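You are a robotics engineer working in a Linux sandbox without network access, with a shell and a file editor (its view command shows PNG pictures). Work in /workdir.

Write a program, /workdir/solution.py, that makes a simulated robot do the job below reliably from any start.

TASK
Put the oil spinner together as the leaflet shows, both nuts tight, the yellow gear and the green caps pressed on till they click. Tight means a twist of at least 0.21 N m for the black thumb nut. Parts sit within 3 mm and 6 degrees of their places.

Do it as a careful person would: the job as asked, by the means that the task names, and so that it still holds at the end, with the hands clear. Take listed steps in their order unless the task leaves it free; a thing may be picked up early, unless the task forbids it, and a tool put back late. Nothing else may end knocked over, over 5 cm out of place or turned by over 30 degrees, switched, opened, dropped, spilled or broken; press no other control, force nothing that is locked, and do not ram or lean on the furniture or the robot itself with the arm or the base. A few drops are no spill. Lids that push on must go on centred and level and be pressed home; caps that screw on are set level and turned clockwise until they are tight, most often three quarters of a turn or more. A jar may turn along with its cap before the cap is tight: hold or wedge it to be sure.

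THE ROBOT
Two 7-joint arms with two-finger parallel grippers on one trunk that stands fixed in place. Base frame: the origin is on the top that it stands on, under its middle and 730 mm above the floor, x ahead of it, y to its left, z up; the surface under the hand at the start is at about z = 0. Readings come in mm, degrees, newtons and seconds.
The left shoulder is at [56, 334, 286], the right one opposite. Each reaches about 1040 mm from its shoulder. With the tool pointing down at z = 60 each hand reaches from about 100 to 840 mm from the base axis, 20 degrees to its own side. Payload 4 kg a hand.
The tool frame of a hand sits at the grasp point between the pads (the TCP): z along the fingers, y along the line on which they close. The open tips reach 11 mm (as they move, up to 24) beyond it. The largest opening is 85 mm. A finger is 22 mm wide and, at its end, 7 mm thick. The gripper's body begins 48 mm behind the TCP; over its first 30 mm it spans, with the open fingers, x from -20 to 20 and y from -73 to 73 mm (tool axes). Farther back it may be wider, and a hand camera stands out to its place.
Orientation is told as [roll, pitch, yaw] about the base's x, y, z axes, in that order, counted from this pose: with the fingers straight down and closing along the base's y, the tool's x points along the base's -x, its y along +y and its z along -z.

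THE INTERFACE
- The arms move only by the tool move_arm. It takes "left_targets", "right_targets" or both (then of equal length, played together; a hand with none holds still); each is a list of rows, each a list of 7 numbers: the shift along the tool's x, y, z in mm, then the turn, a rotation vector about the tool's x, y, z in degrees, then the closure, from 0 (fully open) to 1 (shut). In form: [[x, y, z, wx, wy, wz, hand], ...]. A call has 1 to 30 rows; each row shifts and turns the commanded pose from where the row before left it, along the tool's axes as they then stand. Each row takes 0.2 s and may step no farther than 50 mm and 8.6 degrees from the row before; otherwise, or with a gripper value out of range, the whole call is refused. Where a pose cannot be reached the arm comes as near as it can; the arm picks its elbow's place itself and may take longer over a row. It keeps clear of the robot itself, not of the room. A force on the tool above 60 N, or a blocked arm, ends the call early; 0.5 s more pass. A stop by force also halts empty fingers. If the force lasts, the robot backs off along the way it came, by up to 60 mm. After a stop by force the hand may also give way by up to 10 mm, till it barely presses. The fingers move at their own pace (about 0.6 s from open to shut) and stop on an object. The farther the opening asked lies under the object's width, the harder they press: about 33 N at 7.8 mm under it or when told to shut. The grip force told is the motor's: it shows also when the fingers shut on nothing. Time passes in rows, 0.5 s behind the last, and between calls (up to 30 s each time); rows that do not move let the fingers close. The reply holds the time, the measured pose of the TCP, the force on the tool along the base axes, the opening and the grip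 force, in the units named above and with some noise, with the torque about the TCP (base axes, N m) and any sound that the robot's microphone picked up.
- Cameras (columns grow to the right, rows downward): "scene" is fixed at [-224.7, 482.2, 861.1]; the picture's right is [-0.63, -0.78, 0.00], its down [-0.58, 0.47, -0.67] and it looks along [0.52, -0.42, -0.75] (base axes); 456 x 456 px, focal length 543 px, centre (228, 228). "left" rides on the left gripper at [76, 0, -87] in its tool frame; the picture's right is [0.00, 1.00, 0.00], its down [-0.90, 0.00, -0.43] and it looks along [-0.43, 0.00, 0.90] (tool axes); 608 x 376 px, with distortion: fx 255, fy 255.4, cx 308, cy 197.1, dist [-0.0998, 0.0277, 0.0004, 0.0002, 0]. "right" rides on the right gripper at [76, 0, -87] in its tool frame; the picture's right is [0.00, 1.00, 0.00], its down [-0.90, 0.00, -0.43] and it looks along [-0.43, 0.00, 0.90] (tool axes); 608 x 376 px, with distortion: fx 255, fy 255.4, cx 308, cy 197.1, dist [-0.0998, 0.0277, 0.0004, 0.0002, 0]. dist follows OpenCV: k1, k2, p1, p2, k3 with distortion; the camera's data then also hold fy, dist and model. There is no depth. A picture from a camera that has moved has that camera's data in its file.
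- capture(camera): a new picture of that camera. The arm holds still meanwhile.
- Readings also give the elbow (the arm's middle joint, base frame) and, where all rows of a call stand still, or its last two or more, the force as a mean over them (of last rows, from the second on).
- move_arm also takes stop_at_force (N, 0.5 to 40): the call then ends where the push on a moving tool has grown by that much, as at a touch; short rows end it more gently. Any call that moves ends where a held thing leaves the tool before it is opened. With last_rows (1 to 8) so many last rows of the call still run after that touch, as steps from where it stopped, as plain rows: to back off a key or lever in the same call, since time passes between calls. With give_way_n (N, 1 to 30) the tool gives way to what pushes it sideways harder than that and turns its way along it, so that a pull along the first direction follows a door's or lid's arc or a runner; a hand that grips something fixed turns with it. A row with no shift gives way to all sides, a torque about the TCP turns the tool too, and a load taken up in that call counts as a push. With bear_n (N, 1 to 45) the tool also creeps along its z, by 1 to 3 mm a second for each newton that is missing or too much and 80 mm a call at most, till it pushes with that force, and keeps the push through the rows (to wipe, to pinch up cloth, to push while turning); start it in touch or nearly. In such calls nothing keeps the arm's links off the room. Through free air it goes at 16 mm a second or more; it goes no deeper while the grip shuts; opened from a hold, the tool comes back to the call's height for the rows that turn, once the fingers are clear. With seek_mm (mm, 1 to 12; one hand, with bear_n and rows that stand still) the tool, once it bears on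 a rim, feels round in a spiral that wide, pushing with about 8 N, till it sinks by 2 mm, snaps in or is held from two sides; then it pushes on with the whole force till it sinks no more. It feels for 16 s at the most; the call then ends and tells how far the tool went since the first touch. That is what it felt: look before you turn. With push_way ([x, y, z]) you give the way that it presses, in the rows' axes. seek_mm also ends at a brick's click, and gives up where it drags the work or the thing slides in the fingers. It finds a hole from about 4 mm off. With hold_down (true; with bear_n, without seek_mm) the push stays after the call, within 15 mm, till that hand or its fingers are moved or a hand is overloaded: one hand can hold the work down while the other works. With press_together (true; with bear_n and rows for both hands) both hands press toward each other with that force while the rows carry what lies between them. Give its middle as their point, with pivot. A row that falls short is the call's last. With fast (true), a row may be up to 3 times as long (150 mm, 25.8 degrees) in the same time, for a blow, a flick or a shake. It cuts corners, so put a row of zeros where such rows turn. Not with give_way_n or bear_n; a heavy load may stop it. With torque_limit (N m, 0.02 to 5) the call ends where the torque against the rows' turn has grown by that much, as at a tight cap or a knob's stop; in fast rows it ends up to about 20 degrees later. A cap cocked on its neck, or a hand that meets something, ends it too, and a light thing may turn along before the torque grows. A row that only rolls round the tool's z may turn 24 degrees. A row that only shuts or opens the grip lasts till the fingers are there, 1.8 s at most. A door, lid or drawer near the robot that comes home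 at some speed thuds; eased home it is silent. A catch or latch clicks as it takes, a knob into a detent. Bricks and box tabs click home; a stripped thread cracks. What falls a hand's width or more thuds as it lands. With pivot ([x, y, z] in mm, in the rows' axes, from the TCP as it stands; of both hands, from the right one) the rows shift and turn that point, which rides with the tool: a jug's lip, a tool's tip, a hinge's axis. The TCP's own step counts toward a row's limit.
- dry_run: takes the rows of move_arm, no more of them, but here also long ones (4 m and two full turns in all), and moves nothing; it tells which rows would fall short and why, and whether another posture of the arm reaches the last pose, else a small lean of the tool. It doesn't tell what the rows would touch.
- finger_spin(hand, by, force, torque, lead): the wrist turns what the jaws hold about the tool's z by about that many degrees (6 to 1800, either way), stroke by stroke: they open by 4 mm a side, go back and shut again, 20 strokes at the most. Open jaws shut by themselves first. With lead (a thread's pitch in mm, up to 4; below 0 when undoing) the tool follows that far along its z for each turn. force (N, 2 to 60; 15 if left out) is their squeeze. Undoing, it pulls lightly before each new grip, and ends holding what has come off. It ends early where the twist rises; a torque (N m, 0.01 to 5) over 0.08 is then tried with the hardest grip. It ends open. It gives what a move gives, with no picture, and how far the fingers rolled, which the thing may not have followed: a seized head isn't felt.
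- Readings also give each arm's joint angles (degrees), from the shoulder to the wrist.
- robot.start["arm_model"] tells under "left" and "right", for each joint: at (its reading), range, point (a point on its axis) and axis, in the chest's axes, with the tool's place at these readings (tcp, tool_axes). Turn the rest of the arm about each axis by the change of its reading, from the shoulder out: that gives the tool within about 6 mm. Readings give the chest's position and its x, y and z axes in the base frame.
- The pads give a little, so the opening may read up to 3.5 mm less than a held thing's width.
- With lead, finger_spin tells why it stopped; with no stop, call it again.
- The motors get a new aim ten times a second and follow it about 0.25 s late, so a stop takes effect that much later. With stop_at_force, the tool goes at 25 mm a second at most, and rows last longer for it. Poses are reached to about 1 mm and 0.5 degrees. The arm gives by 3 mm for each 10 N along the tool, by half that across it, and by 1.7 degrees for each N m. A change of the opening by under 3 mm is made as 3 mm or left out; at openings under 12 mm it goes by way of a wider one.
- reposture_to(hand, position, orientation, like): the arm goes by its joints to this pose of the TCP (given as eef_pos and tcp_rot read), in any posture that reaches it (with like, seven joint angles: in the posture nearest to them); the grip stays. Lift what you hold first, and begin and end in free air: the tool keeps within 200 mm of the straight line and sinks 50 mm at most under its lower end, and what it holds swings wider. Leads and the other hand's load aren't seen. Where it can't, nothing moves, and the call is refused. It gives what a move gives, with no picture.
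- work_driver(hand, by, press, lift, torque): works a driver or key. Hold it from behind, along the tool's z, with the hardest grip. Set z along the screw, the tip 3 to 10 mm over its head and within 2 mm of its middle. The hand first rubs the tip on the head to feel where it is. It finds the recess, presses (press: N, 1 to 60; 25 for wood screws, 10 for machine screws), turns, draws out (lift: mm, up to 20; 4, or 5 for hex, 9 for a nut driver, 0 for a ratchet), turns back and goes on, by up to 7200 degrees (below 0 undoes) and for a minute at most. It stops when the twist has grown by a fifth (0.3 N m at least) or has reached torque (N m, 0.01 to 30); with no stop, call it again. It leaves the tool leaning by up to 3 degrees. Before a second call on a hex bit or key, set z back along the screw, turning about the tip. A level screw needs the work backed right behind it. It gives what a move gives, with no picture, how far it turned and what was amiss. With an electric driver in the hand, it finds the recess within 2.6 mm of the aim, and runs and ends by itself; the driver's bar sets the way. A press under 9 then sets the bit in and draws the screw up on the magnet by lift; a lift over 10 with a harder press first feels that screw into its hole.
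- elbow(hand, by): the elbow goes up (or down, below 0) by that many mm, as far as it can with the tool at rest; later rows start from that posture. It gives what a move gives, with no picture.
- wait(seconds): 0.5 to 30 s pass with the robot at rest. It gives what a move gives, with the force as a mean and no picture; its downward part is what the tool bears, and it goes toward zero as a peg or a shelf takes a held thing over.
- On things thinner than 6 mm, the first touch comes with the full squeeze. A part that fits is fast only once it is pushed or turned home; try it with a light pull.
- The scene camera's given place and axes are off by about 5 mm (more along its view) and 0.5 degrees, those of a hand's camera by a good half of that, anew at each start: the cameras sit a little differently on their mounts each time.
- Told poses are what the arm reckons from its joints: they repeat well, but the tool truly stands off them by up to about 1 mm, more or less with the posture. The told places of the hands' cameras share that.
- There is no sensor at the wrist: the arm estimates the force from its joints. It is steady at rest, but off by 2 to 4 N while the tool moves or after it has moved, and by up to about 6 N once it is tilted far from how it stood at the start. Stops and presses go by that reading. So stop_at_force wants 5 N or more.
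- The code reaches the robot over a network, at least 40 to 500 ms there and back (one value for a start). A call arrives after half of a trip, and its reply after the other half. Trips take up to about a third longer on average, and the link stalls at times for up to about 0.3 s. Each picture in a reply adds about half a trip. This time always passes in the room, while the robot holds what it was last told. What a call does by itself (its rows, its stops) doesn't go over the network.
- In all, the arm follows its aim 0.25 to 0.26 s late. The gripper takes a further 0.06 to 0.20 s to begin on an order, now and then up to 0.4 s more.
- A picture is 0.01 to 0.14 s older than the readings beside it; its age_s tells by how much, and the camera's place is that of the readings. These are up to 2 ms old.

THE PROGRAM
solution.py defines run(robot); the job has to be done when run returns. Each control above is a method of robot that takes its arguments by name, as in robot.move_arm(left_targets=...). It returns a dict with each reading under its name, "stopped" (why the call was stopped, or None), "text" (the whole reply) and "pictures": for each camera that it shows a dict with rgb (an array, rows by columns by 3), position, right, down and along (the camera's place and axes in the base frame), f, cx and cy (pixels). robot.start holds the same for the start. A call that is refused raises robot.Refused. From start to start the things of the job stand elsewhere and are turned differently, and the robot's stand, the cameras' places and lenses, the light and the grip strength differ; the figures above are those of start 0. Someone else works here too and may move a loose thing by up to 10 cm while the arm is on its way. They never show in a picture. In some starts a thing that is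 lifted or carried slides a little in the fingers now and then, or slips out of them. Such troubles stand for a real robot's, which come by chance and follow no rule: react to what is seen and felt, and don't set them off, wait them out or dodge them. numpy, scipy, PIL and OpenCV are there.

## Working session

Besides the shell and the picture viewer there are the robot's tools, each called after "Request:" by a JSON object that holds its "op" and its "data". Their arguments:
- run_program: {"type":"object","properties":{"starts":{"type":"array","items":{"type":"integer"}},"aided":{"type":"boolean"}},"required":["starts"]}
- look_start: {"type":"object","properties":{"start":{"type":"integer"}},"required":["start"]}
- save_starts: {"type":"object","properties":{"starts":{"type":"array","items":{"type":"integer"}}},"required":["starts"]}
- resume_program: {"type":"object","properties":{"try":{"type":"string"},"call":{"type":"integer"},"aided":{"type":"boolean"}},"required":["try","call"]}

Start 0 reads:
t: 0.0
left_eef_pos: [455.6, 297.1, 308.3]
left_tcp_rot: [0.0, -0.1, 0.1]
left_force: [0.0, 0.0, 0.0]
left_torque: [0.0, 0.0, 0.0]
left_opening: 85.1
left_grasp_force: 0.0
left_joint angles: [-45.0, 38.8, -89.1, 90.2, 38.8, 89.3, 135.5]
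left_elbow: [235.1, 520.9, 618.1]
right_eef_pos: [365.4, -88.6, 341.7]
right_tcp_rot: [-0.1, 0.0, 0.0]
right_force: [0.0, 0.0, 0.0]
right_torque: [0.0, 0.0, 0.0]
right_opening: 85.1
right_grasp_force: 0.1
right_joint angles: [22.8, 11.9, -19.4, 87.4, 4.0, 81.4, 137.6]
right_elbow: [140.0, -302.9, 698.0]
chest position: [0.0, 0.1, 285.7]
chest axes: [[1.0, 0.0, 0.0], [0.0, 1.0, 0.0], [0.0, 0.0, 1.0]]
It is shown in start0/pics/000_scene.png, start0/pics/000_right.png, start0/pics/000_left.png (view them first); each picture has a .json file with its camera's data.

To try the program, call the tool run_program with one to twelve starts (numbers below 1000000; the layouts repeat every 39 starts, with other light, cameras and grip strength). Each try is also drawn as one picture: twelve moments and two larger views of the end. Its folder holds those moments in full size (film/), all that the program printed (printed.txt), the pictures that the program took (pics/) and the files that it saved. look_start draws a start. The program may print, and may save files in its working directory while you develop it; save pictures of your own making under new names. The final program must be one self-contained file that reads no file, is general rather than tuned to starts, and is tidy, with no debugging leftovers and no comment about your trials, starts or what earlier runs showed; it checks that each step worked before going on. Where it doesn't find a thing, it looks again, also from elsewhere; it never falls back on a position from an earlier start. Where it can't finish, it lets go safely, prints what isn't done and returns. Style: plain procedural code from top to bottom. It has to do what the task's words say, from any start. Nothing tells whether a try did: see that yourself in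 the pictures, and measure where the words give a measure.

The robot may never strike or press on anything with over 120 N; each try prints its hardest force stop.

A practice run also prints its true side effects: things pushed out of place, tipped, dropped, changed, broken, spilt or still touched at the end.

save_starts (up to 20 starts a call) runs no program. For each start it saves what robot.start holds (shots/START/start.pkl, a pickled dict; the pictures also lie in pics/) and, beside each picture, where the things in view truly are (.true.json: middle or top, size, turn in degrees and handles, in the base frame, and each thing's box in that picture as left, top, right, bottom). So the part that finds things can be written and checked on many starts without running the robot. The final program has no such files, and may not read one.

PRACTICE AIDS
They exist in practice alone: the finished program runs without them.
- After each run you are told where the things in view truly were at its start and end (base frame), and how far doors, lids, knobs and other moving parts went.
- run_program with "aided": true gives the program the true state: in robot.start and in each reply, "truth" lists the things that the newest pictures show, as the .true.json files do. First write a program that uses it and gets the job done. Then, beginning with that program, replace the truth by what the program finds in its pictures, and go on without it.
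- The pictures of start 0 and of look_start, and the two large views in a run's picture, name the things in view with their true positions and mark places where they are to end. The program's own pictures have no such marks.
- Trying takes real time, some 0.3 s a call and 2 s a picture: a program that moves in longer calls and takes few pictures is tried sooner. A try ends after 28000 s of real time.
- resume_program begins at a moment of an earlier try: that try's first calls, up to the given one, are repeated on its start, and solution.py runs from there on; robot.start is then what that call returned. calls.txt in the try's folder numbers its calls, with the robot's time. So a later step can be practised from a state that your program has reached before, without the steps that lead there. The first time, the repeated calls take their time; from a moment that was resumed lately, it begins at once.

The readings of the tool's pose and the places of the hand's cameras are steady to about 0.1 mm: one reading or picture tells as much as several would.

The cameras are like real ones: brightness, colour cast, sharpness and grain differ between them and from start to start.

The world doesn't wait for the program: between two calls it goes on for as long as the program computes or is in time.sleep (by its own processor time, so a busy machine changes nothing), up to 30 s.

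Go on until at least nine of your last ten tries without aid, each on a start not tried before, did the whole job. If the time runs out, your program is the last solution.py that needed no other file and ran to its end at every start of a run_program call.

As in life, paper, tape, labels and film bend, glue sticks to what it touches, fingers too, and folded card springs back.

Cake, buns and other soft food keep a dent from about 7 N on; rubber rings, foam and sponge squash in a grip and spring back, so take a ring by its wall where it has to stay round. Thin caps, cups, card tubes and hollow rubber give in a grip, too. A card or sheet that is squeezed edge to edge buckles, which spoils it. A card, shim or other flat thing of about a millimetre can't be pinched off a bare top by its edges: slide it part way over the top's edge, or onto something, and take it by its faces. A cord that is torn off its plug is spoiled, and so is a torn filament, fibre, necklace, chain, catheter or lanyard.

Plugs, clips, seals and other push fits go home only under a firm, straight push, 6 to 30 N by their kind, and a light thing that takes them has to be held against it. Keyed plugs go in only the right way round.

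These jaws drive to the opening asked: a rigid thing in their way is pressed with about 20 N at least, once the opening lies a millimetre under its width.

```bash
cd /workdir && ls -laR . | head -50 && cat start0/pics/*.json && nproc && python3 -c "import cv2, scipy, numpy, sys; print(cv2.__version__, scipy.__version__, numpy.__version__, sys.version)"
```

```text
.:
total 16
drwxr-xr-x  4 agent agent 4096 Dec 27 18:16 .
drwxr-xr-x 22 root  root  4096 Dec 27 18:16 ..
drwxr-xr-x  2 agent agent 4096 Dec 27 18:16 pics
drwxr-xr-x  3 agent agent 4096 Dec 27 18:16 start0

./pics:
total 8
drwxr-xr-x 2 agent agent 4096 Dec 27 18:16 .
drwxr-xr-x 4 agent agent 4096 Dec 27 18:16 ..

./start0:
total 12
drwxr-xr-x 3 agent agent 4096 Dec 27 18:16 .
drwxr-xr-x 4 agent agent 4096 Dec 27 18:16 ..
drwxr-xr-x 2 agent agent 4096 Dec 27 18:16 pics

./start0/pics:
total 1020
drwxr-xr-x 2 agent agent   4096 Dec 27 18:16 .
drwxr-xr-x 3 agent agent   4096 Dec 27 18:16 ..
-rw-r--r-- 1 agent agent    270 Jan  1  1970 000_left.json
-rw-r--r-- 1 agent agent 319050 Jan  1  1970 000_left.png
-rw-r--r-- 1 agent agent    272 Jan  1  1970 000_right.json
-rw-r--r-- 1 agent agent 327596 Jan  1  1970 000_right.png
-rw-r--r-- 1 agent agent    197 Jan  1  1970 000_scene.json
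-rw-r--r-- 1 agent agent 373912 Jan  1  1970 000_scene.png
{"position": [379.6, 296.4, 395.7], "right": [-0.0009, 1.0, 0.002], "down": [0.9027, -0.0001, 0.4303], "along": [0.4303, 0.0021, -0.9027], "f": 255.0, "cx": 308.0, "cy": 197.1, "fy": 255.4, "dist": [-0.0998, 0.0277, 0.0004, 0.0002, 0], "model": "radial", "age_s": 0.029}{"position": [288.9, -88.2, 426.1], "right": [-0.0002, 1.0, -0.0005], "down": [0.9032, 0.0003, 0.4291], "along": [0.4291, -0.0003, -0.9032], "f": 255.0, "cx": 308.0, "cy": 197.1, "fy": 255.4, "dist": [-0.0998, 0.0277, 0.0004, 0.0002, 0], "model": "radial", "age_s": 0.034}{"position": [-224.7, 482.2, 861.1], "right": [-0.6284, -0.7779, 0.0], "down": [-0.5796, 0.4683, -0.6669], "along": [0.5188, -0.4191, -0.7452], "f": 542.9, "cx": 228.0, "cy": 228.0, "age_s": 0.086}2
4.12.0 1.16.1 2.3.5 3.13.15 (main, Aug  5 2026, 12:25:43) [GCC 15.3.0]
```

View /workdir/start0/pics/000_scene.png

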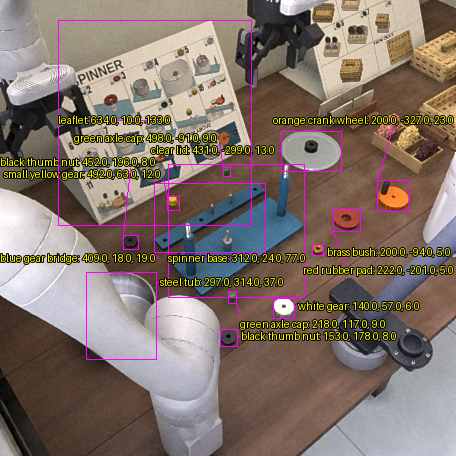

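View /workdir/start0/pics/000_right.png

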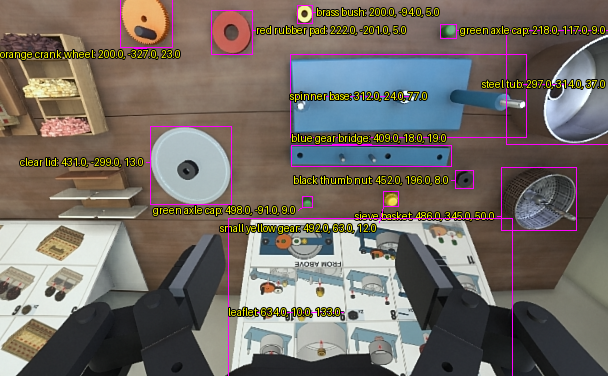

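View /workdir/start0/pics/000_left.png

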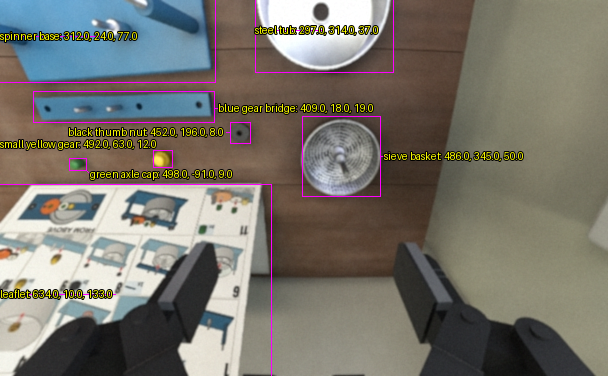

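Request:
{"op": "save_starts", "data": {"starts": [0,1,2,3,4,5,6,7,8,9,10,11,12,13,14,15,16,17,18,19]}}

```text
shots/0: start.pkl, pics/000_scene.true.json, pics/000_right.true.json, pics/000_left.true.json
shots/1: start.pkl, pics/000_scene.true.json, pics/000_right.true.json, pics/000_left.true.json
shots/2: start.pkl, pics/000_scene.true.json, pics/000_right.true.json, pics/000_left.true.json
shots/3: start.pkl, pics/000_scene.true.json, pics/000_right.true.json, pics/000_left.true.json
shots/4: start.pkl, pics/000_scene.true.json, pics/000_right.true.json, pics/000_left.true.json
shots/5: start.pkl, pics/000_scene.true.json, pics/000_right.true.json, pics/000_left.true.json
shots/6: start.pkl, pics/000_scene.true.json, pics/000_right.true.json, pics/000_left.true.json
shots/7: start.pkl, pics/000_scene.true.json, pics/000_right.true.json, pics/000_left.true.json
shots/8: start.pkl, pics/000_scene.true.json, pics/000_right.true.json, pics/000_left.true.json
shots/9: start.pkl, pics/000_scene.true.json, pics/000_right.true.json, pics/000_left.true.json
shots/10: start.pkl, pics/000_scene.true.json, pics/000_right.true.json, pics/000_left.true.json
shots/11: start.pkl, pics/000_scene.true.json, pics/000_right.true.json, pics/000_left.true.json
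shots/12: start.pkl, pics/000_scene.true.json, pics/000_right.true.json, pics/000_left.true.json
shots/13: start.pkl, pics/000_scene.true.json, pics/000_right.true.json, pics/000_left.true.json
shots/14: start.pkl, pics/000_scene.true.json, pics/000_right.true.json, pics/000_left.true.json
shots/15: start.pkl, pics/000_scene.true.json, pics/000_right.true.json, pics/000_left.true.json
shots/16: start.pkl, pics/000_scene.true.json, pics/000_right.true.json, pics/000_left.true.json
shots/17: start.pkl, pics/000_scene.true.json, pics/000_right.true.json, pics/000_left.true.json
shots/18: start.pkl, pics/000_scene.true.json, pics/000_right.true.json, pics/000_left.true.json
shots/19: start.pkl, pics/000_scene.true.json, pics/000_right.true.json, pics/000_left.true.json
```

```bash
cd /workdir && ls shots/0 shots/0/pics; cat shots/0/pics/000_scene.true.json; python3 -c "
import pickle
d=pickle.load(open('shots/0/start.pkl','rb'))
for k,v in d.items():
    if k!='pictures': print(k, v)
    else:
        for c,p in v.items(): print(c, {a:(b if a!='rgb' else b.shape) for a,b in p.items()})
"
```

```text
shots/0:
pics
start.pkl

shots/0/pics:
000_left.json
000_left.png
000_left.true.json
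000_right.json
000_right.png
000_right.true.json
000_scene.json
000_scene.png
000_scene.true.json
{"time_s": 0.0, "things": [{"name": "spinner base", "centre": [312.0, 24.0, 77.0], "size": [278.0, 110.0, 154.0], "yaw": -89.0, "tilt": 0, "foot_top_z": [0.0, 154.0], "box": [168, 164, 304, 297]}, {"name": "red rubber pad", "centre": [222.0, -201.0, 5.0], "size": [56.0, 56.0, 10.0], "yaw": 47.0, "tilt": 0, "foot_top_z": [0.0, 10.0], "box": [333, 208, 360, 231]}, {"name": "steel tub", "centre": [297.0, 314.0, 37.0], "size": [141.0, 141.0, 74.0], "yaw": 72.0, "tilt": 0, "foot_top_z": [0.0, 74.0], "box": [86, 272, 156, 359]}, {"name": "brass bush", "centre": [200.0, -94.0, 5.0], "size": [22.0, 22.0, 10.0], "yaw": -28.0, "tilt": 0, "foot_top_z": [0.0, 10.0], "box": [312, 244, 323, 255]}, {"name": "sieve basket", "centre": [486.0, 345.0, 50.0], "size": [112.0, 110.0, 100.0], "yaw": 106.0, "tilt": 0, "foot_top_z": [0.0, 100.0]}, {"name": "clear lid", "centre": [431.0, -299.0, 13.0], "size": [144.0, 144.0, 26.0], "yaw": 8.0, "tilt": 0, "foot_top_z": [0.0, 26.0], "box": [281, 131, 341, 171]}, {"name": "blue gear bridge", "centre": [409.0, 18.0, 19.0], "size": [274.0, 32.0, 38.0], "yaw": -90.0, "tilt": 0, "foot_top_z": [0.0, 38.0], "box": [154, 183, 265, 252]}, {"name": "white gear", "centre": [140.0, 57.0, 6.0], "size": [34.0, 34.0, 12.0], "yaw": -161.0, "tilt": 0, "foot_top_z": [0.0, 12.0], "box": [273, 298, 294, 318]}, {"name": "orange crank wheel", "centre": [200.0, -327.0, 23.0], "size": [62.0, 62.0, 46.0], "yaw": 20.0, "tilt": 0, "foot_top_z": [0.0, 46.0], "box": [377, 180, 409, 211]}, {"name": "small yellow gear", "centre": [492.0, 63.0, 12.0], "size": [22.0, 22.0, 23.0], "yaw": -114.0, "tilt": 0, "foot_top_z": [0.0, 23.0], "box": [167, 196, 179, 210]}, {"name": "black thumb nut",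 "centre": [153.0, 178.0, 8.0], "size": [30.0, 30.0, 16.0], "yaw": -109.0, "tilt": 0, "foot_top_z": [0.0, 16.0], "box": [220, 329, 237, 346]}, {"name": "black thumb nut", "centre": [452.0, 196.0, 8.0], "size": [30.0, 30.0, 16.0], "yaw": -67.0, "tilt": 0, "foot_top_z": [0.0, 16.0], "box": [123, 235, 138, 249]}, {"name": "green axle cap", "centre": [218.0, 117.0, 9.0], "size": [16.0, 16.0, 18.0], "yaw": -2.0, "tilt": 0, "foot_top_z": [0.0, 18.0], "box": [228, 291, 236, 303]}, {"name": "green axle cap", "centre": [498.0, -91.0, 9.0], "size": [16.0, 16.0, 18.0], "yaw": 94.0, "tilt": 0, "foot_top_z": [0.0, 18.0], "box": [223, 167, 230, 176]}, {"name": "leaflet", "centre": [634.0, 10.0, 133.0], "size": [420.0, 193.0, 265.0], "yaw": -90.0, "tilt": 0, "foot_top_z": [0.0, 265.0], "box": [58, 20, 251, 225]}]}stopped None
text t: 0.0
left_eef_pos: [455.6, 297.1, 308.3]
left_tcp_rot: [0.0, -0.1, 0.1]
left_force: [0.0, 0.0, 0.0]
left_torque: [0.0, 0.0, 0.0]
left_opening: 85.1
left_grasp_force: 0.0
left_joint angles: [-45.0, 38.8, -89.1, 90.2, 38.8, 89.3, 135.5]
left_elbow: [235.1, 520.9, 618.1]
right_eef_pos: [365.4, -88.6, 341.7]
right_tcp_rot: [-0.1, 0.0, 0.0]
right_force: [0.0, 0.0, 0.0]
right_torque: [0.0, 0.0, 0.0]
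right_opening: 85.1
right_grasp_force: 0.1
right_joint angles: [22.8, 11.9, -19.4, 87.4, 4.0, 81.4, 137.6]
right_elbow: [140.0, -302.9, 698.0]
chest position: [0.0, 0.1, 285.7]
chest axes: [[1.0, 0.0, 0.0], [0.0, 1.0, 0.0], [0.0, 0.0, 1.0]]
t 0.0
left_eef_pos [455.6, 297.1, 308.3]
left_tcp_rot [0.0, -0.1, 0.1]
left_force [0.0, 0.0, 0.0]
left_torque [0.0, 0.0, 0.0]
left_opening 85.1
left_grasp_force 0.0
left_joint angles [-45.0, 38.8, -89.1, 90.2, 38.8, 89.3, 135.5]
left_elbow [235.1, 520.9, 618.1]
right_eef_pos [365.4, -88.6, 341.7]
right_tcp_rot [-0.1, 0.0, 0.0]
right_force [0.0, 0.0, 0.0]
right_torque [0.0, 0.0, 0.0]
right_opening 85.1
right_grasp_force 0.1
right_joint angles [22.8, 11.9, -19.4, 87.4, 4.0, 81.4, 137.6]
right_elbow [140.0, -302.9, 698.0]
chest position [0.0, 0.1, 285.7]
chest axes [[1.0, 0.0, 0.0], [0.0, 1.0, 0.0], [0.0, 0.0, 1.0]]
scene {'position': array([-224.7,  482.2,  861.1]), 'right': array([-0.6284, -0.7779,  0.    ]), 'down': array([-0.5796,  0.4683, -0.6669]), 'along': array([ 0.5188, -0.4191, -0.7452]), 'f': 542.9, 'cx': 228.0, 'cy': 228.0, 'age_s': 0.086, 'rgb': (456, 456, 3)}
right {'position': array([288.9, -88.2, 426.1]), 'right': array([-2.e-04,  1.e+00, -5.e-04]), 'down': array([9.032e-01, 3.000e-04, 4.291e-01]), 'along': array([ 4.291e-01, -3.000e-04, -9.032e-01]), 'f': 255.0, 'cx': 308.0, 'cy': 197.1, 'fy': 255.4, 'dist': array([-0.0998,  0.0277,  0.0004,  0.0002,  0.    ]), 'model': 'radial', 'age_s': 0.034, 'rgb': (376, 608, 3)}
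left {'position': array([379.6, 296.4, 395.7]), 'right': array([-9.e-04,  1.e+00,  2.e-03]), 'down': array([ 9.027e-01, -1.000e-04,  4.303e-01]), 'along': array([ 0.4303,  0.0021, -0.9027]), 'f': 255.0, 'cx': 308.0, 'cy': 197.1, 'fy': 255.4, 'dist': array([-0.0998,  0.0277,  0.0004,  0.0002,  0.    ]), 'model': 'radial', 'age_s': 0.029, 'rgb': (376, 608, 3)}
arm_model {'left': {'at': [-44.97, 38.77, -89.12, 90.2, 38.84, 89.27, 135.46], 'range': [[-175.0, 175.0], [-126.0, 126.0], [-175.0, 175.0], [2.0, 145.0], [-175.0, 175.0], [-117.0, 117.0], [-175.0, 175.0]], 'point': [[60.0, 330.0, -128.3], [56.2, 333.8, 0.0], [144.9, 431.4, 164.1], [234.7, 521.0, 332.1], [379.9, 371.4, 333.5], [455.4, 297.0, 332.2], [455.5, 297.0, 164.7]], 'axis': [[0.0, 0.0, -1.0], [-0.7067, 0.7075, 0.0], [0.443, 0.4426, 0.7796], [0.5407, 0.5618, -0.6262], [0.7135, -0.7005, -0.0124], [0.7006, 0.7136, 0.0012], [0.0011, 0.0006, -1.0]], 'slides': [False, False, False, False, False, False, False], 'tcp': [455.6, 297.1, 22.7], 'tool_axes': [[-1.0, -0.0011, -0.0011], [-0.0011, 1.0, 0.0006], [0.0011, 0.0006, -1.0]]}, 'right': {'at': [22.77, 11.89, -19.4, 87.42, 4.03, 81.45, 137.63], 'range': [[-175.0, 175.0], [-126.0, 126.0], [-175.0, 175.0], [2.0, 145.0], [-175.0, 175.0], [-117.0, 117.0], [-175.0, 175.0]], 'point': [[60.0, -330.0, -128.3], [62.1, -335.0, 0.0], [104.5, -324.1, 205.9], [140.2, -302.5, 412.2], [288.2, -158.9, 381.3], [365.5, -88.2, 365.4], [365.3, -88.3, 198.0]], 'axis': [[0.0, 0.0, 1.0], [-0.3871, 0.922, 0.0], [-0.19, -0.0798, -0.9785], [-0.6648, 0.7439, 0.0684], [-0.7303, -0.6664, 0.1502], [-0.6742, 0.7386, -0.0011], [0.0003, 0.0018, 1.0]], 'slides': [False, False, False, False, False, False, False], 'tcp': [365.3, -88.6, 55.9], 'tool_axes': [[-1.0, -0.0004, 0.0003], [-0.0004, 1.0, -0.0018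], [-0.0003, -0.0018, -1.0]]}}
```

Request:
{"op": "save_starts", "data": {"starts": [20,21,22,23,24,25,26,27,28,29,30,31,32,33,34,35,36,37,38]}}

```text
shots/20: start.pkl, pics/000_scene.true.json, pics/000_right.true.json, pics/000_left.true.json
shots/21: start.pkl, pics/000_scene.true.json, pics/000_right.true.json, pics/000_left.true.json
shots/22: start.pkl, pics/000_scene.true.json, pics/000_right.true.json, pics/000_left.true.json
shots/23: start.pkl, pics/000_scene.true.json, pics/000_right.true.json, pics/000_left.true.json
shots/24: start.pkl, pics/000_scene.true.json, pics/000_right.true.json, pics/000_left.true.json
shots/25: start.pkl, pics/000_scene.true.json, pics/000_right.true.json, pics/000_left.true.json
shots/26: start.pkl, pics/000_scene.true.json, pics/000_right.true.json, pics/000_left.true.json
shots/27: start.pkl, pics/000_scene.true.json, pics/000_right.true.json, pics/000_left.true.json
shots/28: start.pkl, pics/000_scene.true.json, pics/000_right.true.json, pics/000_left.true.json
shots/29: start.pkl, pics/000_scene.true.json, pics/000_right.true.json, pics/000_left.true.json
shots/30: start.pkl, pics/000_scene.true.json, pics/000_right.true.json, pics/000_left.true.json
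shots/31: start.pkl, pics/000_scene.true.json, pics/000_right.true.json, pics/000_left.true.json
shots/32: start.pkl, pics/000_scene.true.json, pics/000_right.true.json, pics/000_left.true.json
shots/33: start.pkl, pics/000_scene.true.json, pics/000_right.true.json, pics/000_left.true.json
shots/34: start.pkl, pics/000_scene.true.json, pics/000_right.true.json, pics/000_left.true.json
shots/35: start.pkl, pics/000_scene.true.json, pics/000_right.true.json, pics/000_left.true.json
shots/36: start.pkl, pics/000_scene.true.json, pics/000_right.true.json, pics/000_left.true.json
shots/37: start.pkl, pics/000_scene.true.json, pics/000_right.true.json, pics/000_left.true.json
shots/38: start.pkl, pics/000_scene.true.json, pics/000_right.true.json, pics/000_left.true.json
```

```bash
cd /workdir && mkdir -p v && python3 -c "
import cv2, numpy as np
ims=[cv2.imread(f'shots/{i}/pics/000_scene.png') for i in range(6)]
cv2.imwrite('v/a.png', np.vstack([np.hstack(ims[:3]),np.hstack(ims[3:])]))
im=cv2.imread('shots/0/pics/000_scene.png')
cv2.imwrite('v/b.png', cv2.resize(im[10:240,50:270],None,fx=4,fy=4,interpolation=cv2.INTER_CUBIC))
"
```

```text
(no output)
```

View /workdir/v/a.png

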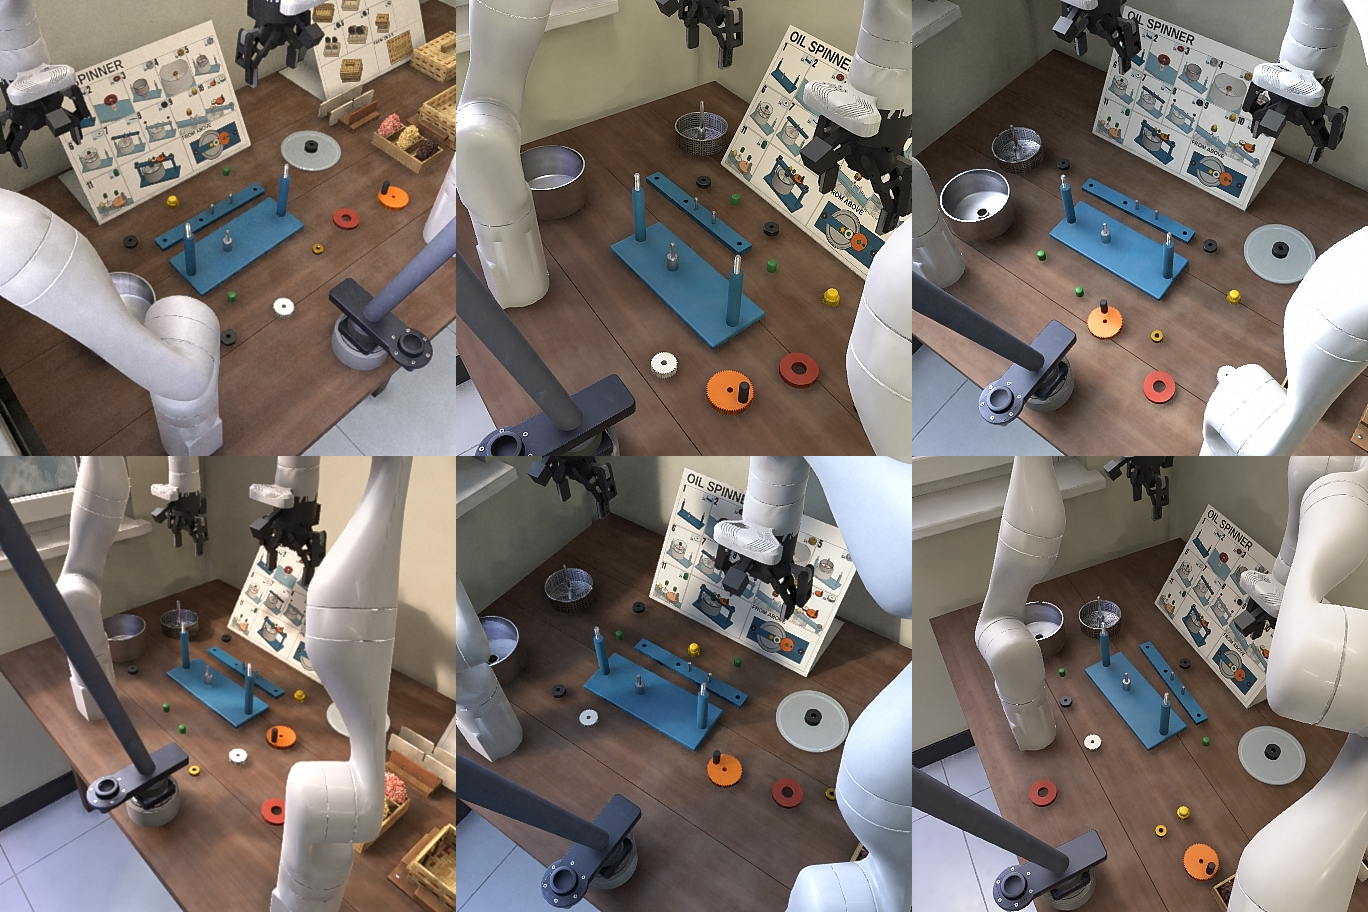

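```bash
cd /workdir && cat > tab.py <<'E'
import json, numpy as np, pickle, collections
D=collections.defaultdict(list)
for i in range(39):
    seen={}
    for c in ['scene','right','left']:
        for t in json.load(open(f'shots/{i}/pics/000_{c}.true.json'))['things']:
            seen[(t['name'],tuple(t['centre']))]=t
    for (n,c),t in seen.items(): D[n].append(list(c)+[t['yaw']]+t['size'])
np.set_printoptions(suppress=True,linewidth=150)
for n,v in D.items():
    v=np.array(v); print(n,len(v),'min',v.min(0),'max',v.max(0))
import cv2
im=np.full((800,1200,3),255,np.uint8)
cols={'spinner base':(255,100,0),'red rubber pad':(0,0,200),'steel tub':(128,128,128),'brass bush':(0,160,200),'sieve basket':(60,60,60),'clear lid':(200,200,150),'blue gear bridge':(255,0,0),'white gear':(200,200,200),'orange crank wheel':(0,128,255),'small yellow gear':(0,230,230),'black thumb nut':(0,0,0),'green axle cap':(0,160,0),'leaflet':(255,0,255)}
for n,v in D.items():
    for r in v:
        cv2.circle(im,(int(600-r[1]),int(750-r[0])),int(min(r[4],r[5])/2),cols.get(n,(0,255,255)),1)
for x in range(0,800,100): cv2.line(im,(0,750-x),(1200,750-x),(230,230,230)); cv2.putText(im,str(x),(0,750-x),0,0.4,(0,0,0))
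for y in range(-500,600,100): cv2.line(im,(600-y,0),(600-y,800),(230,230,230)); cv2.putText(im,str(y),(600-y,790),0,0.4,(0,0,0))
cv2.imwrite('v/a.png',im)
P=[pickle.load(open(f'shots/{i}/start.pkl','rb')) for i in range(39)]
for k in ['left_eef_pos','right_eef_pos','left_tcp_rot','right_tcp_rot','chest position','left_joint angles','right_joint angles']:
    v=np.array([p[k] for p in P]); print(k,v.min(0),v.max(0))
for c in ['left','right','scene']:
    print(c,[ (min(p['pictures'][c][k] for p in P),max(p['pictures'][c][k] for p in P)) for k in ['f','cx','cy']], set(p['pictures'][c]['rgb'].shape for p in P))
for p in P[:8]: print(p['pictures']['right']['dist'],p['arm_model']['left']['point'][1],p['arm_model']['right']['point'][1])
E
python3 tab.py
```

```text
spinner base 39 min [ 145. -127.   77. -169.  278.  110.  154.] max [315. 666.  77. 176. 278. 110. 154.]
red rubber pad 39 min [ -29. -443.    5. -151.   56.   56.   10.] max [475. 644.   5. 165.  56.  56.  10.]
steel tub 39 min [  70.  151.   37. -174.  141.  141.   74.] max [297. 998.  37. 161. 141. 141.  74.]
brass bush 38 min [  65. -470.    5. -180.   22.   22.   10.] max [580. 333.   5. 176.  22.  22.  10.]
sieve basket 39 min [ 258.  173.   50. -179.  112.  110.  100.] max [554. 971.  50. 176. 112. 110. 100.]
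clear lid 39 min [ 279. -379.   13. -179.  144.  144.   26.] max [538. 331.  13. 178. 144. 144.  26.]
blue gear bridge 39 min [ 150. -128.   19.  -94.  274.   32.   38.] max [451. 599.  19.  81. 274.  32.  38.]
white gear 39 min [  -8. -441.    6. -179.   34.   34.   12.] max [498. 555.   6. 179.  34.  34.  12.]
orange crank wheel 39 min [  19. -448.   23. -178.   62.   62.   46.] max [343. 442.  23. 178.  62.  62.  46.]
small yellow gear 39 min [  46. -355.   12. -179.   22.   22.   23.] max [492. 386.  12. 174.  22.  22.  23.]
black thumb nut 77 min [ 117. -233.    8. -180.   30.   30.   16.] max [606. 879.   8. 179.  30.  30.  16.]
green axle cap 78 min [  81. -401.    9. -179.   16.   16.   18.] max [535. 821.   9. 178.  16.  16.  18.]
leaflet 35 min [534. -90. 133. -93. 420. 193. 265.] max [634. 510. 133. -86. 420. 193. 265.]
pink fried cracker 14 min [ 296. -480.   38.  -90.   67.   67.   23.] max [346. 120.  38. -90.  67.  67.  23.]
short brown divider 12 min [ 382. -580.   27.  -90.  100.    3.   44.] max [ 432. -180.   27.  -90.  100.    3.   44.]
yellow fried cracker 4 min [ 290. -280.   38.  -90.   67.   67.   23.] max [290. 120.  38. -90.  67.  67.  23.]
long cream divider 9 min [ 408. -580.   27.  -90.  156.    3.   44.] max [ 508. -280.   27.  -90.  156.    3.   44.]
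left_eef_pos [ 64.4 -22.9 252.6] [579.8 800.5 359.5]
right_eef_pos [ 365.4 -456.5  249.5] [536.   87.3 357.5]
left_tcp_rot [-0.1 -0.1 -0.1] [0.1 0.1 0.2]
right_tcp_rot [-0.1 -0.2 -0.3] [0.3 0.1 0.1]
chest position [ -0.2  -0.2 285.5] [  0.2   0.2 286. ]
left_joint angles [ -81.   -46.6  -89.1   49.1  -26.7   70.  -158.2] [119.   42.8  69.5  99.4  43.6  99.  160.1]
right_joint angles [ -46.5  -41.4  -88.2   51.2  -22.5   69.6 -150.4] [120.1  38.4  78.5 100.6  40.4  93.2 143.5]
left [(255.0, 255.0), (308.0, 308.0), (197.1, 197.1)] {(376, 608, 3)}
right [(255.0, 255.0), (308.0, 308.0), (197.1, 197.1)] {(376, 608, 3)}
scene [(417.5, 626.4), (228.0, 228.0), (228.0, 228.0)] {(456, 456, 3)}
[-0.0998  0.0277  0.0004  0.0002  0.    ] [56.2, 333.8, 0.0] [62.1, -335.0, 0.0]
[-0.0998  0.0277  0.0004  0.0002  0.    ] [62.4, 334.8, 0.0] [63.1, -334.4, 0.0]
[-0.0998  0.0277  0.0004  0.0002  0.    ] [60.3, 335.4, 0.0] [58.6, -335.2, 0.0]
[-0.0998  0.0277  0.0004  0.0002  0.    ] [62.7, 334.6, 0.0] [64.1, -333.5, 0.0]
[-0.0998  0.0277  0.0004  0.0002  0.    ] [64.7, 327.4, 0.0] [63.4, -334.1, 0.0]
[-0.0998  0.0277  0.0004  0.0002  0.    ] [59.5, 335.3, 0.0] [63.9, -333.7, 0.0]
[-0.0998  0.0277  0.0004  0.0002  0.    ] [61.5, 335.2, 0.0] [57.6, -334.8, 0.0]
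[-0.0998  0.0277  0.0004  0.0002  0.    ] [58.7, 335.2, 0.0] [63.9, -333.7, 0.0]
```

View /workdir/v/a.png

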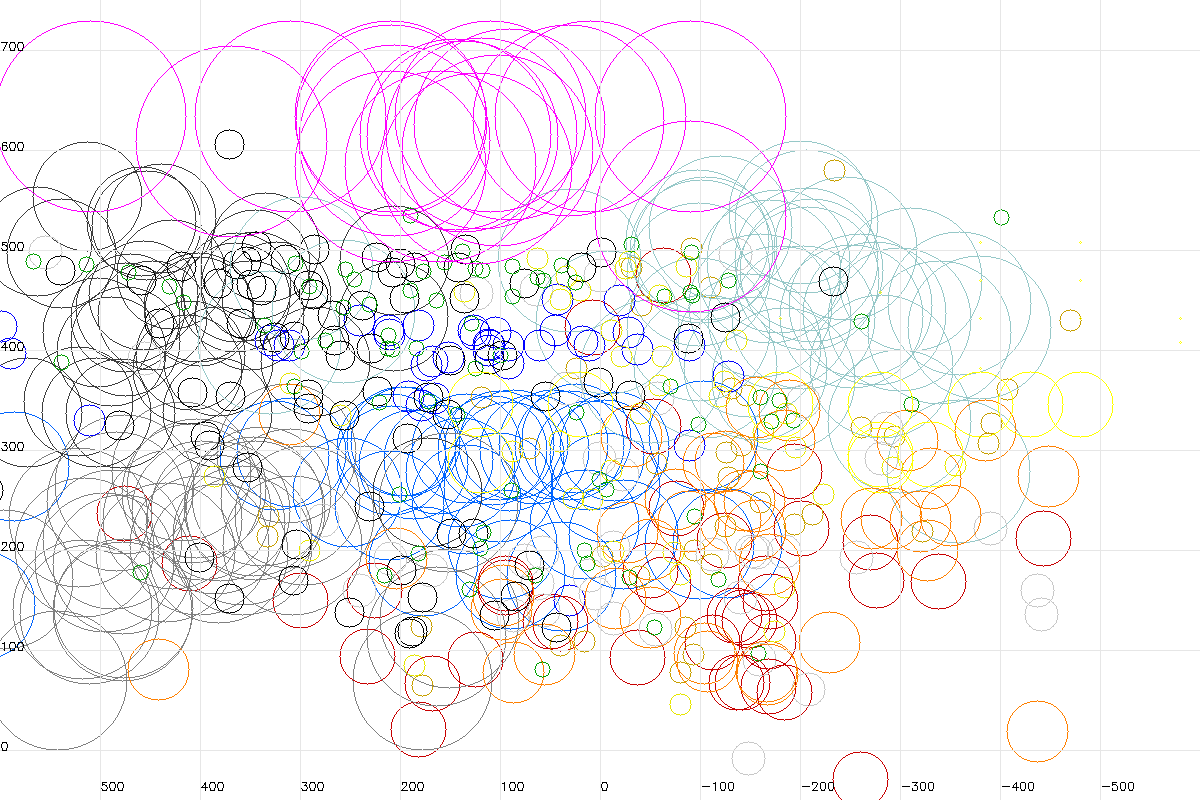

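```bash
cd /workdir && cat > tab2.py <<'E'
import json, numpy as np, pickle, collections
ab={'spinner base':'base','red rubber pad':'pad','steel tub':'tub','brass bush':'bush','sieve basket':'bask','clear lid':'lid','blue gear bridge':'brid','white gear':'wh','orange crank wheel':'or','small yellow gear':'ye','black thumb nut':'nut','green axle cap':'cap','leaflet':'leaf'}
for i in range(39):
    seen={}
    for c in ['scene','right','left']:
        for t in json.load(open(f'shots/{i}/pics/000_{c}.true.json'))['things']:
            seen[(t['name'],tuple(t['centre']))]=t
    s=f'{i}: '
    for k in ['spinner base','blue gear bridge','steel tub','sieve basket','clear lid','leaflet']:
        for (n,c),t in seen.items():
            if n==k: s+=f"{ab[n]} {c[0]:.0f},{c[1]:.0f}"+(f",{t['yaw']:.0f}d" if ab[n] in('base','brid') else '')+' '
    p=pickle.load(open(f'shots/{i}/start.pkl','rb'))
    print(s, 'L',np.round(p['left_eef_pos']).astype(int)[:2],'R',np.round(p['right_eef_pos']).astype(int)[:2])
E
python3 tab2.py
```

```text
0: base 312,24,-89d brid 409,18,-90d tub 297,314 bask 486,345 lid 431,-299 leaf 634,10  L [456 297] R [365 -89]
1: base 286,187,-86d brid 405,322,-86d tub 203,516 bask 554,513 lid 509,-97 leaf 634,210  L [472 388] R [374 -44]
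2: base 301,66,-89d brid 405,92,-88d tub 205,358 bask 381,413 lid 480,-211 leaf 634,110  L [427 173] R [ 424 -176]
3: base 309,195,-89d brid 420,212,-90d tub 233,522 bask 418,503 lid 499,-101 leaf 634,210  L [431 455] R [375  42]
4: base 302,134,-88d brid 405,111,-90d tub 186,478 bask 433,475 lid 445,-160 leaf 634,110  L [414 352] R [374 -34]
5: base 298,309,-84d brid 405,311,-90d tub 171,597 bask 338,573 lid 490,31 leaf 609,369  L [471 566] R [452  86]
6: base 216,-23,176d brid 418,-28,-88d tub 252,310 bask 490,206 lid 418,-339 leaf 634,-90  L [359 114] R [ 491 -233]
7: base 189,177,-169d brid 430,241,-93d tub 197,382 bask 409,475 lid 384,-105 leaf 630,209  L [490 597] R [451  87]
8: base 263,102,65d brid 405,111,-90d tub 279,419 bask 476,429 lid 529,-206 leaf 634,110  L [452 301] R [449 -98]
9: base 284,586,-84d brid 397,590,-94d tub 114,895 bask 339,971 lid 408,331  L [ 64 800] R [374  34]
10: base 278,140,-92d brid 389,168,-88d tub 262,404 bask 532,439 lid 479,-169 leaf 614,138  L [509 347] R [452 -84]
11: base 295,326,-95d brid 410,330,-88d tub 136,511 bask 422,670 lid 428,-7 leaf 634,310  L [500 548] R [376  10]
12: base 159,666,134d brid 424,599,-78d tub 257,998 bask 416,846 lid 482,299  L [206 782] R [376  16]
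13: base 206,98,-92d brid 352,166,-90d tub 142,477 bask 435,448 lid 382,-155 leaf 582,124  L [436 451] R [376 -17]
14: base 251,134,-94d brid 385,174,-94d tub 205,401 bask 399,489 lid 405,-149 leaf 584,160  L [475 409] R [370 -70]
15: base 294,91,-90d brid 387,92,-88d tub 257,409 bask 442,470 lid 491,-206 leaf 600,103  L [472 271] R [ 428 -167]
16: base 306,87,-86d brid 416,125,-92d tub 240,399 bask 439,401 lid 433,-179 leaf 634,110  L [506 319] R [ 446 -112]
17: base 207,-127,-111d brid 374,-128,-92d tub 132,151 bask 389,285 lid 447,-359 leaf 634,-90  L [543 -23] R [ 430 -456]
18: base 295,11,-90d brid 450,-19,-80d tub 114,164 bask 338,383 lid 384,-281 leaf 634,10  L [444 122] R [ 466 -279]
19: base 295,11,-90d brid 150,31,69d tub 254,339 bask 503,335 lid 471,-310 leaf 634,10  L [449  96] R [ 495 -224]
20: base 305,31,-87d brid 420,45,-90d tub 240,345 bask 454,324 lid 445,-260  L [459  -7] R [ 427 -337]
21: base 258,253,-92d brid 354,192,-90d tub 141,518 bask 337,480 lid 421,-98 leaf 584,210  L [463 423] R [373 -43]
22: base 302,209,-92d brid 416,211,81d tub 139,478 bask 338,504 lid 502,-105  L [516 551] R [376 -11]
23: base 245,211,-90d brid 345,179,-90d tub 70,543 bask 349,522 lid 476,-98 leaf 584,210  L [502 487] R [454 -75]
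24: base 290,209,-95d brid 393,152,-92d tub 266,476 bask 497,539 lid 523,-120 leaf 610,206  L [470 415] R [376   9]
25: base 174,39,76d brid 405,11,-90d tub 215,358 bask 463,364 lid 437,-274 leaf 634,10  L [580  63] R [ 492 -383]
26: base 309,199,-87d brid 425,182,-86d tub 188,496 bask 509,563 lid 379,-51 leaf 634,210  L [485 414] R [375 -26]
27: base 300,108,-89d brid 400,112,-91d tub 198,435 bask 395,410 lid 489,-178 leaf 616,145  L [472 270] R [455 -69]
28: base 206,-99,-94d brid 305,-89,-90d tub 70,178 bask 258,173 lid 279,-358 leaf 534,-90  L [459 -23] R [ 396 -373]
29: base 176,90,-97d brid 405,111,-90d tub 249,484 bask 455,457 lid 538,-200 leaf 617,119  L [486 337] R [536 -87]
30: base 306,47,-93d brid 405,61,-90d tub 226,385 bask 443,402 lid 502,-245 leaf 626,91  L [437 144] R [ 414 -201]
31: base 291,162,-86d brid 406,112,-94d tub 231,428 bask 529,459 lid 371,-183 leaf 634,110  L [475 409] R [372 -56]
32: base 145,620,-18d brid 330,511,-89d tub 195,868 bask 400,813 lid 439,257 leaf 634,510  L [429 578] R [373  51]
33: base 296,-4,-93d brid 418,105,-88d tub 239,380 bask 453,365 lid 434,-251 leaf 634,10  L [517 168] R [ 460 -289]
34: base 304,-14,86d brid 405,11,-90d tub 244,347 bask 464,345 lid 329,-299 leaf 634,10  L [445 116] R [ 482 -251]
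35: base 226,16,2d brid 451,43,-86d tub 235,296 bask 435,351 lid 433,-203 leaf 630,32  L [445 116] R [ 414 -201]
36: base 305,101,-91d brid 420,127,-92d tub 211,488 bask 525,454 lid 472,-207 leaf 634,110  L [499 300] R [ 445 -113]
37: base 315,-103,-90d brid 405,-89,-90d tub 248,152 bask 434,207 lid 423,-379 leaf 634,-90  L [450  93] R [ 452 -303]
38: base 263,-5,-83d brid 401,-37,81d tub 205,308 bask 389,382 lid 445,-260 leaf 634,10  L [434 153] R [ 454 -299]
```

```bash
cd /workdir && python3 -c "
import cv2, numpy as np
L=[6,7,9,12,19,32]
ims=[cv2.putText(cv2.imread(f'shots/{i}/pics/000_scene.png'),str(i),(5,25),0,0.8,(0,0,255),2) for i in L]
cv2.imwrite('v/a.png', np.vstack([np.hstack(ims[:3]),np.hstack(ims[3:])]))
"
cat > solution.py <<'E'
import numpy as np
from scipy.spatial.transform import Rotation as Rot
R0=np.diag([-1.,1,-1])
def run(robot):
    s=robot.start
    def Rof(rpy): return Rot.from_euler('xyz',rpy,degrees=True).as_matrix()@R0
    def rpy(R): return list(Rot.from_matrix(R@R0.T).as_euler('xyz',degrees=True))
    # look at the leaflet with the right hand camera
    robot.reposture_to(hand='left',position=[400,450,350],orientation=[0,0,0])
    for pos,ori in [([420,10,260],[0,-40,0]),([470,-90,260],[0,-40,0]),([470,110,260],[0,-40,0]),([470,10,260],[0,-40,0]),([460,-90,160],[0,-40,0]),([460,10,160],[0,-40,0]),([460,110,160],[0,-40,0])]:
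        try:
            r=robot.reposture_to(hand='right',position=pos,orientation=ori)
            print(r['text'])
            r=robot.capture(camera='right')
        except robot.Refused as e:
            print('refused',e)
E
```

```text
(no output)
```

View /workdir/v/a.png

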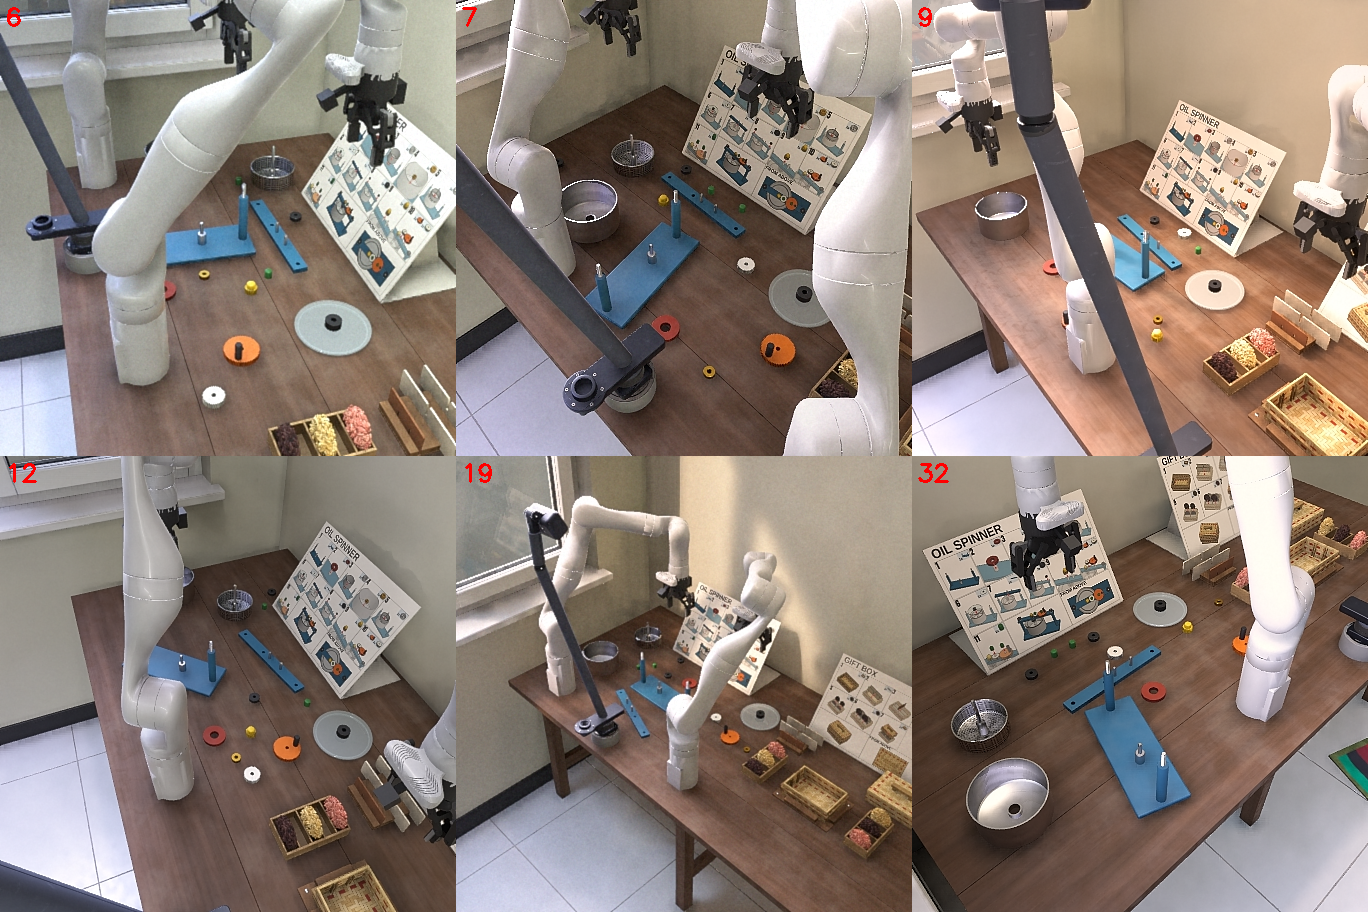

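```bash
cd /workdir && cat > solution.py <<'E'
import numpy as np
def run(robot):
    robot.reposture_to(hand='left',position=[400,450,350],orientation=[0,0,0])
    for pos,ori in [([480,10,200],[0,-35,0]),([590,-100,230],[0,-35,0]),([590,10,230],[0,-35,0]),([590,120,230],[0,-35,0]),([550,120,160],[0,-35,0]),([550,10,160],[0,-35,0]),([550,-100,160],[0,-35,0]),([510,-100,90],[0,-35,0]),([510,10,90],[0,-35,0]),([510,120,90],[0,-35,0])][:7]:
        try:
            r=robot.reposture_to(hand='right',position=pos,orientation=ori)
            r=robot.capture(camera='right')
        except robot.Refused as e:
            print('refused',e)
    print(r['text'], r.keys())
E
```

```text
(no output)
```

Request:
{"op": "run_program", "data": {"starts": [0], "aided": true}}

```text
start 0: the program ran to its end; ended at 16 s after 15 calls; force stops 0; side effects: none; picture: runs/003_start0/film.png
truly, at the start (base frame, mm): spinner base middle [312.0, 24.0, 77.0], turned -89.0 degrees; red rubber pad middle [222.0, -201.0, 5.0], turned 47.0 degrees; steel tub middle [297.0, 314.0, 37.0], turned 72.0 degrees; brass bush middle [200.0, -94.0, 5.0], turned -28.0 degrees; sieve basket middle [486.0, 345.0, 50.0], turned 106.0 degrees; clear lid middle [431.0, -299.0, 13.0], turned 8.0 degrees; blue gear bridge middle [409.0, 18.0, 19.0], turned -90.0 degrees; white gear middle [140.0, 57.0, 6.0], turned -161.0 degrees; orange crank wheel middle [200.0, -327.0, 23.0], turned 20.0 degrees; small yellow gear middle [492.0, 63.0, 12.0], turned -114.0 degrees; black thumb nut middle [153.0, 178.0, 8.0], turned -109.0 degrees; black thumb nut middle [452.0, 196.0, 8.0], turned -67.0 degrees; green axle cap middle [218.0, 117.0, 9.0], turned -2.0 degrees; green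 axle cap middle [498.0, -91.0, 9.0], turned 94.0 degrees; leaflet middle [634.0, 10.0, 133.0], turned -90.0 degrees
truly, at the end (base frame, mm): spinner base middle [312.0, 24.0, 77.0], turned -89.0 degrees; red rubber pad middle [222.0, -201.0, 5.0], turned 47.0 degrees; steel tub middle [297.0, 314.0, 37.0], turned 72.0 degrees; brass bush middle [200.0, -94.0, 5.0], turned -28.0 degrees; sieve basket middle [486.0, 345.0, 50.0], turned 106.0 degrees; clear lid middle [431.0, -299.0, 13.0], turned 8.0 degrees; blue gear bridge middle [409.0, 18.0, 19.0], turned -90.0 degrees; white gear middle [140.0, 57.0, 6.0], turned -161.0 degrees; orange crank wheel middle [200.0, -327.0, 23.0], turned 20.0 degrees; small yellow gear middle [492.0, 63.0, 12.0], turned -114.0 degrees; black thumb nut middle [153.0, 178.0, 8.0], turned -109.0 degrees; black thumb nut middle [452.0, 196.0, 8.0], turned -67.0 degrees; green axle cap middle [218.0, 117.0, 9.0], turned -2.0 degrees; green axle cap middle [498.0, -91.0, 9.0], turned 94.0 degrees; leaflet middle [634.0, 10.0, 133.0], turned -90.0 degrees; long cream divider middle [508.0, -480.0, 27.0], turned -90.0 degrees
taken dict_keys(['stopped', 'text', 'taken', 'truth', 'pictures'])
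```

```bash
cd /workdir && ls runs/003_start0 runs/003_start0/pics; cat runs/003_start0/calls.txt | cut -c1-200; python3 -c "
import cv2, numpy as np,glob
f=sorted(glob.glob('runs/003_start0/pics/*right.png'))
print(f)
im=cv2.imread(f[1])[::-1,::-1]
cv2.imwrite('v/a.png', cv2.resize(im,None,fx=2.2,fy=2.2,interpolation=cv2.INTER_CUBIC))
"
```

```text
runs/003_start0:
calls.txt
film
film.png
pics
printed.txt
solution.py

runs/003_start0/pics:
000_left.json
000_left.png
000_right.json
000_right.png
000_scene.json
000_scene.png
004_right.json
004_right.png
006_right.json
006_right.png
008_right.json
008_right.png
011_right.json
011_right.png
013_right.json
013_right.png
015_right.json
015_right.png
017_right.json
017_right.png
1 2.0 s reposture_to
2 5.3 s reposture_to
3 5.4 s capture
4 7.5 s reposture_to
5 7.6 s capture
6 9.0 s reposture_to
7 9.1 s capture
8 10.7 s reposture_to
9 10.8 s capture
10 12.1 s reposture_to
11 12.2 s capture
12 13.9 s reposture_to
13 13.9 s capture
14 15.4 s reposture_to
15 15.5 s capture
['runs/003_start0/pics/000_right.png', 'runs/003_start0/pics/004_right.png', 'runs/003_start0/pics/006_right.png', 'runs/003_start0/pics/008_right.png', 'runs/003_start0/pics/011_right.png', 'runs/003_start0/pics/013_right.png', 'runs/003_start0/pics/015_right.png', 'runs/003_start0/pics/017_right.png']
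```

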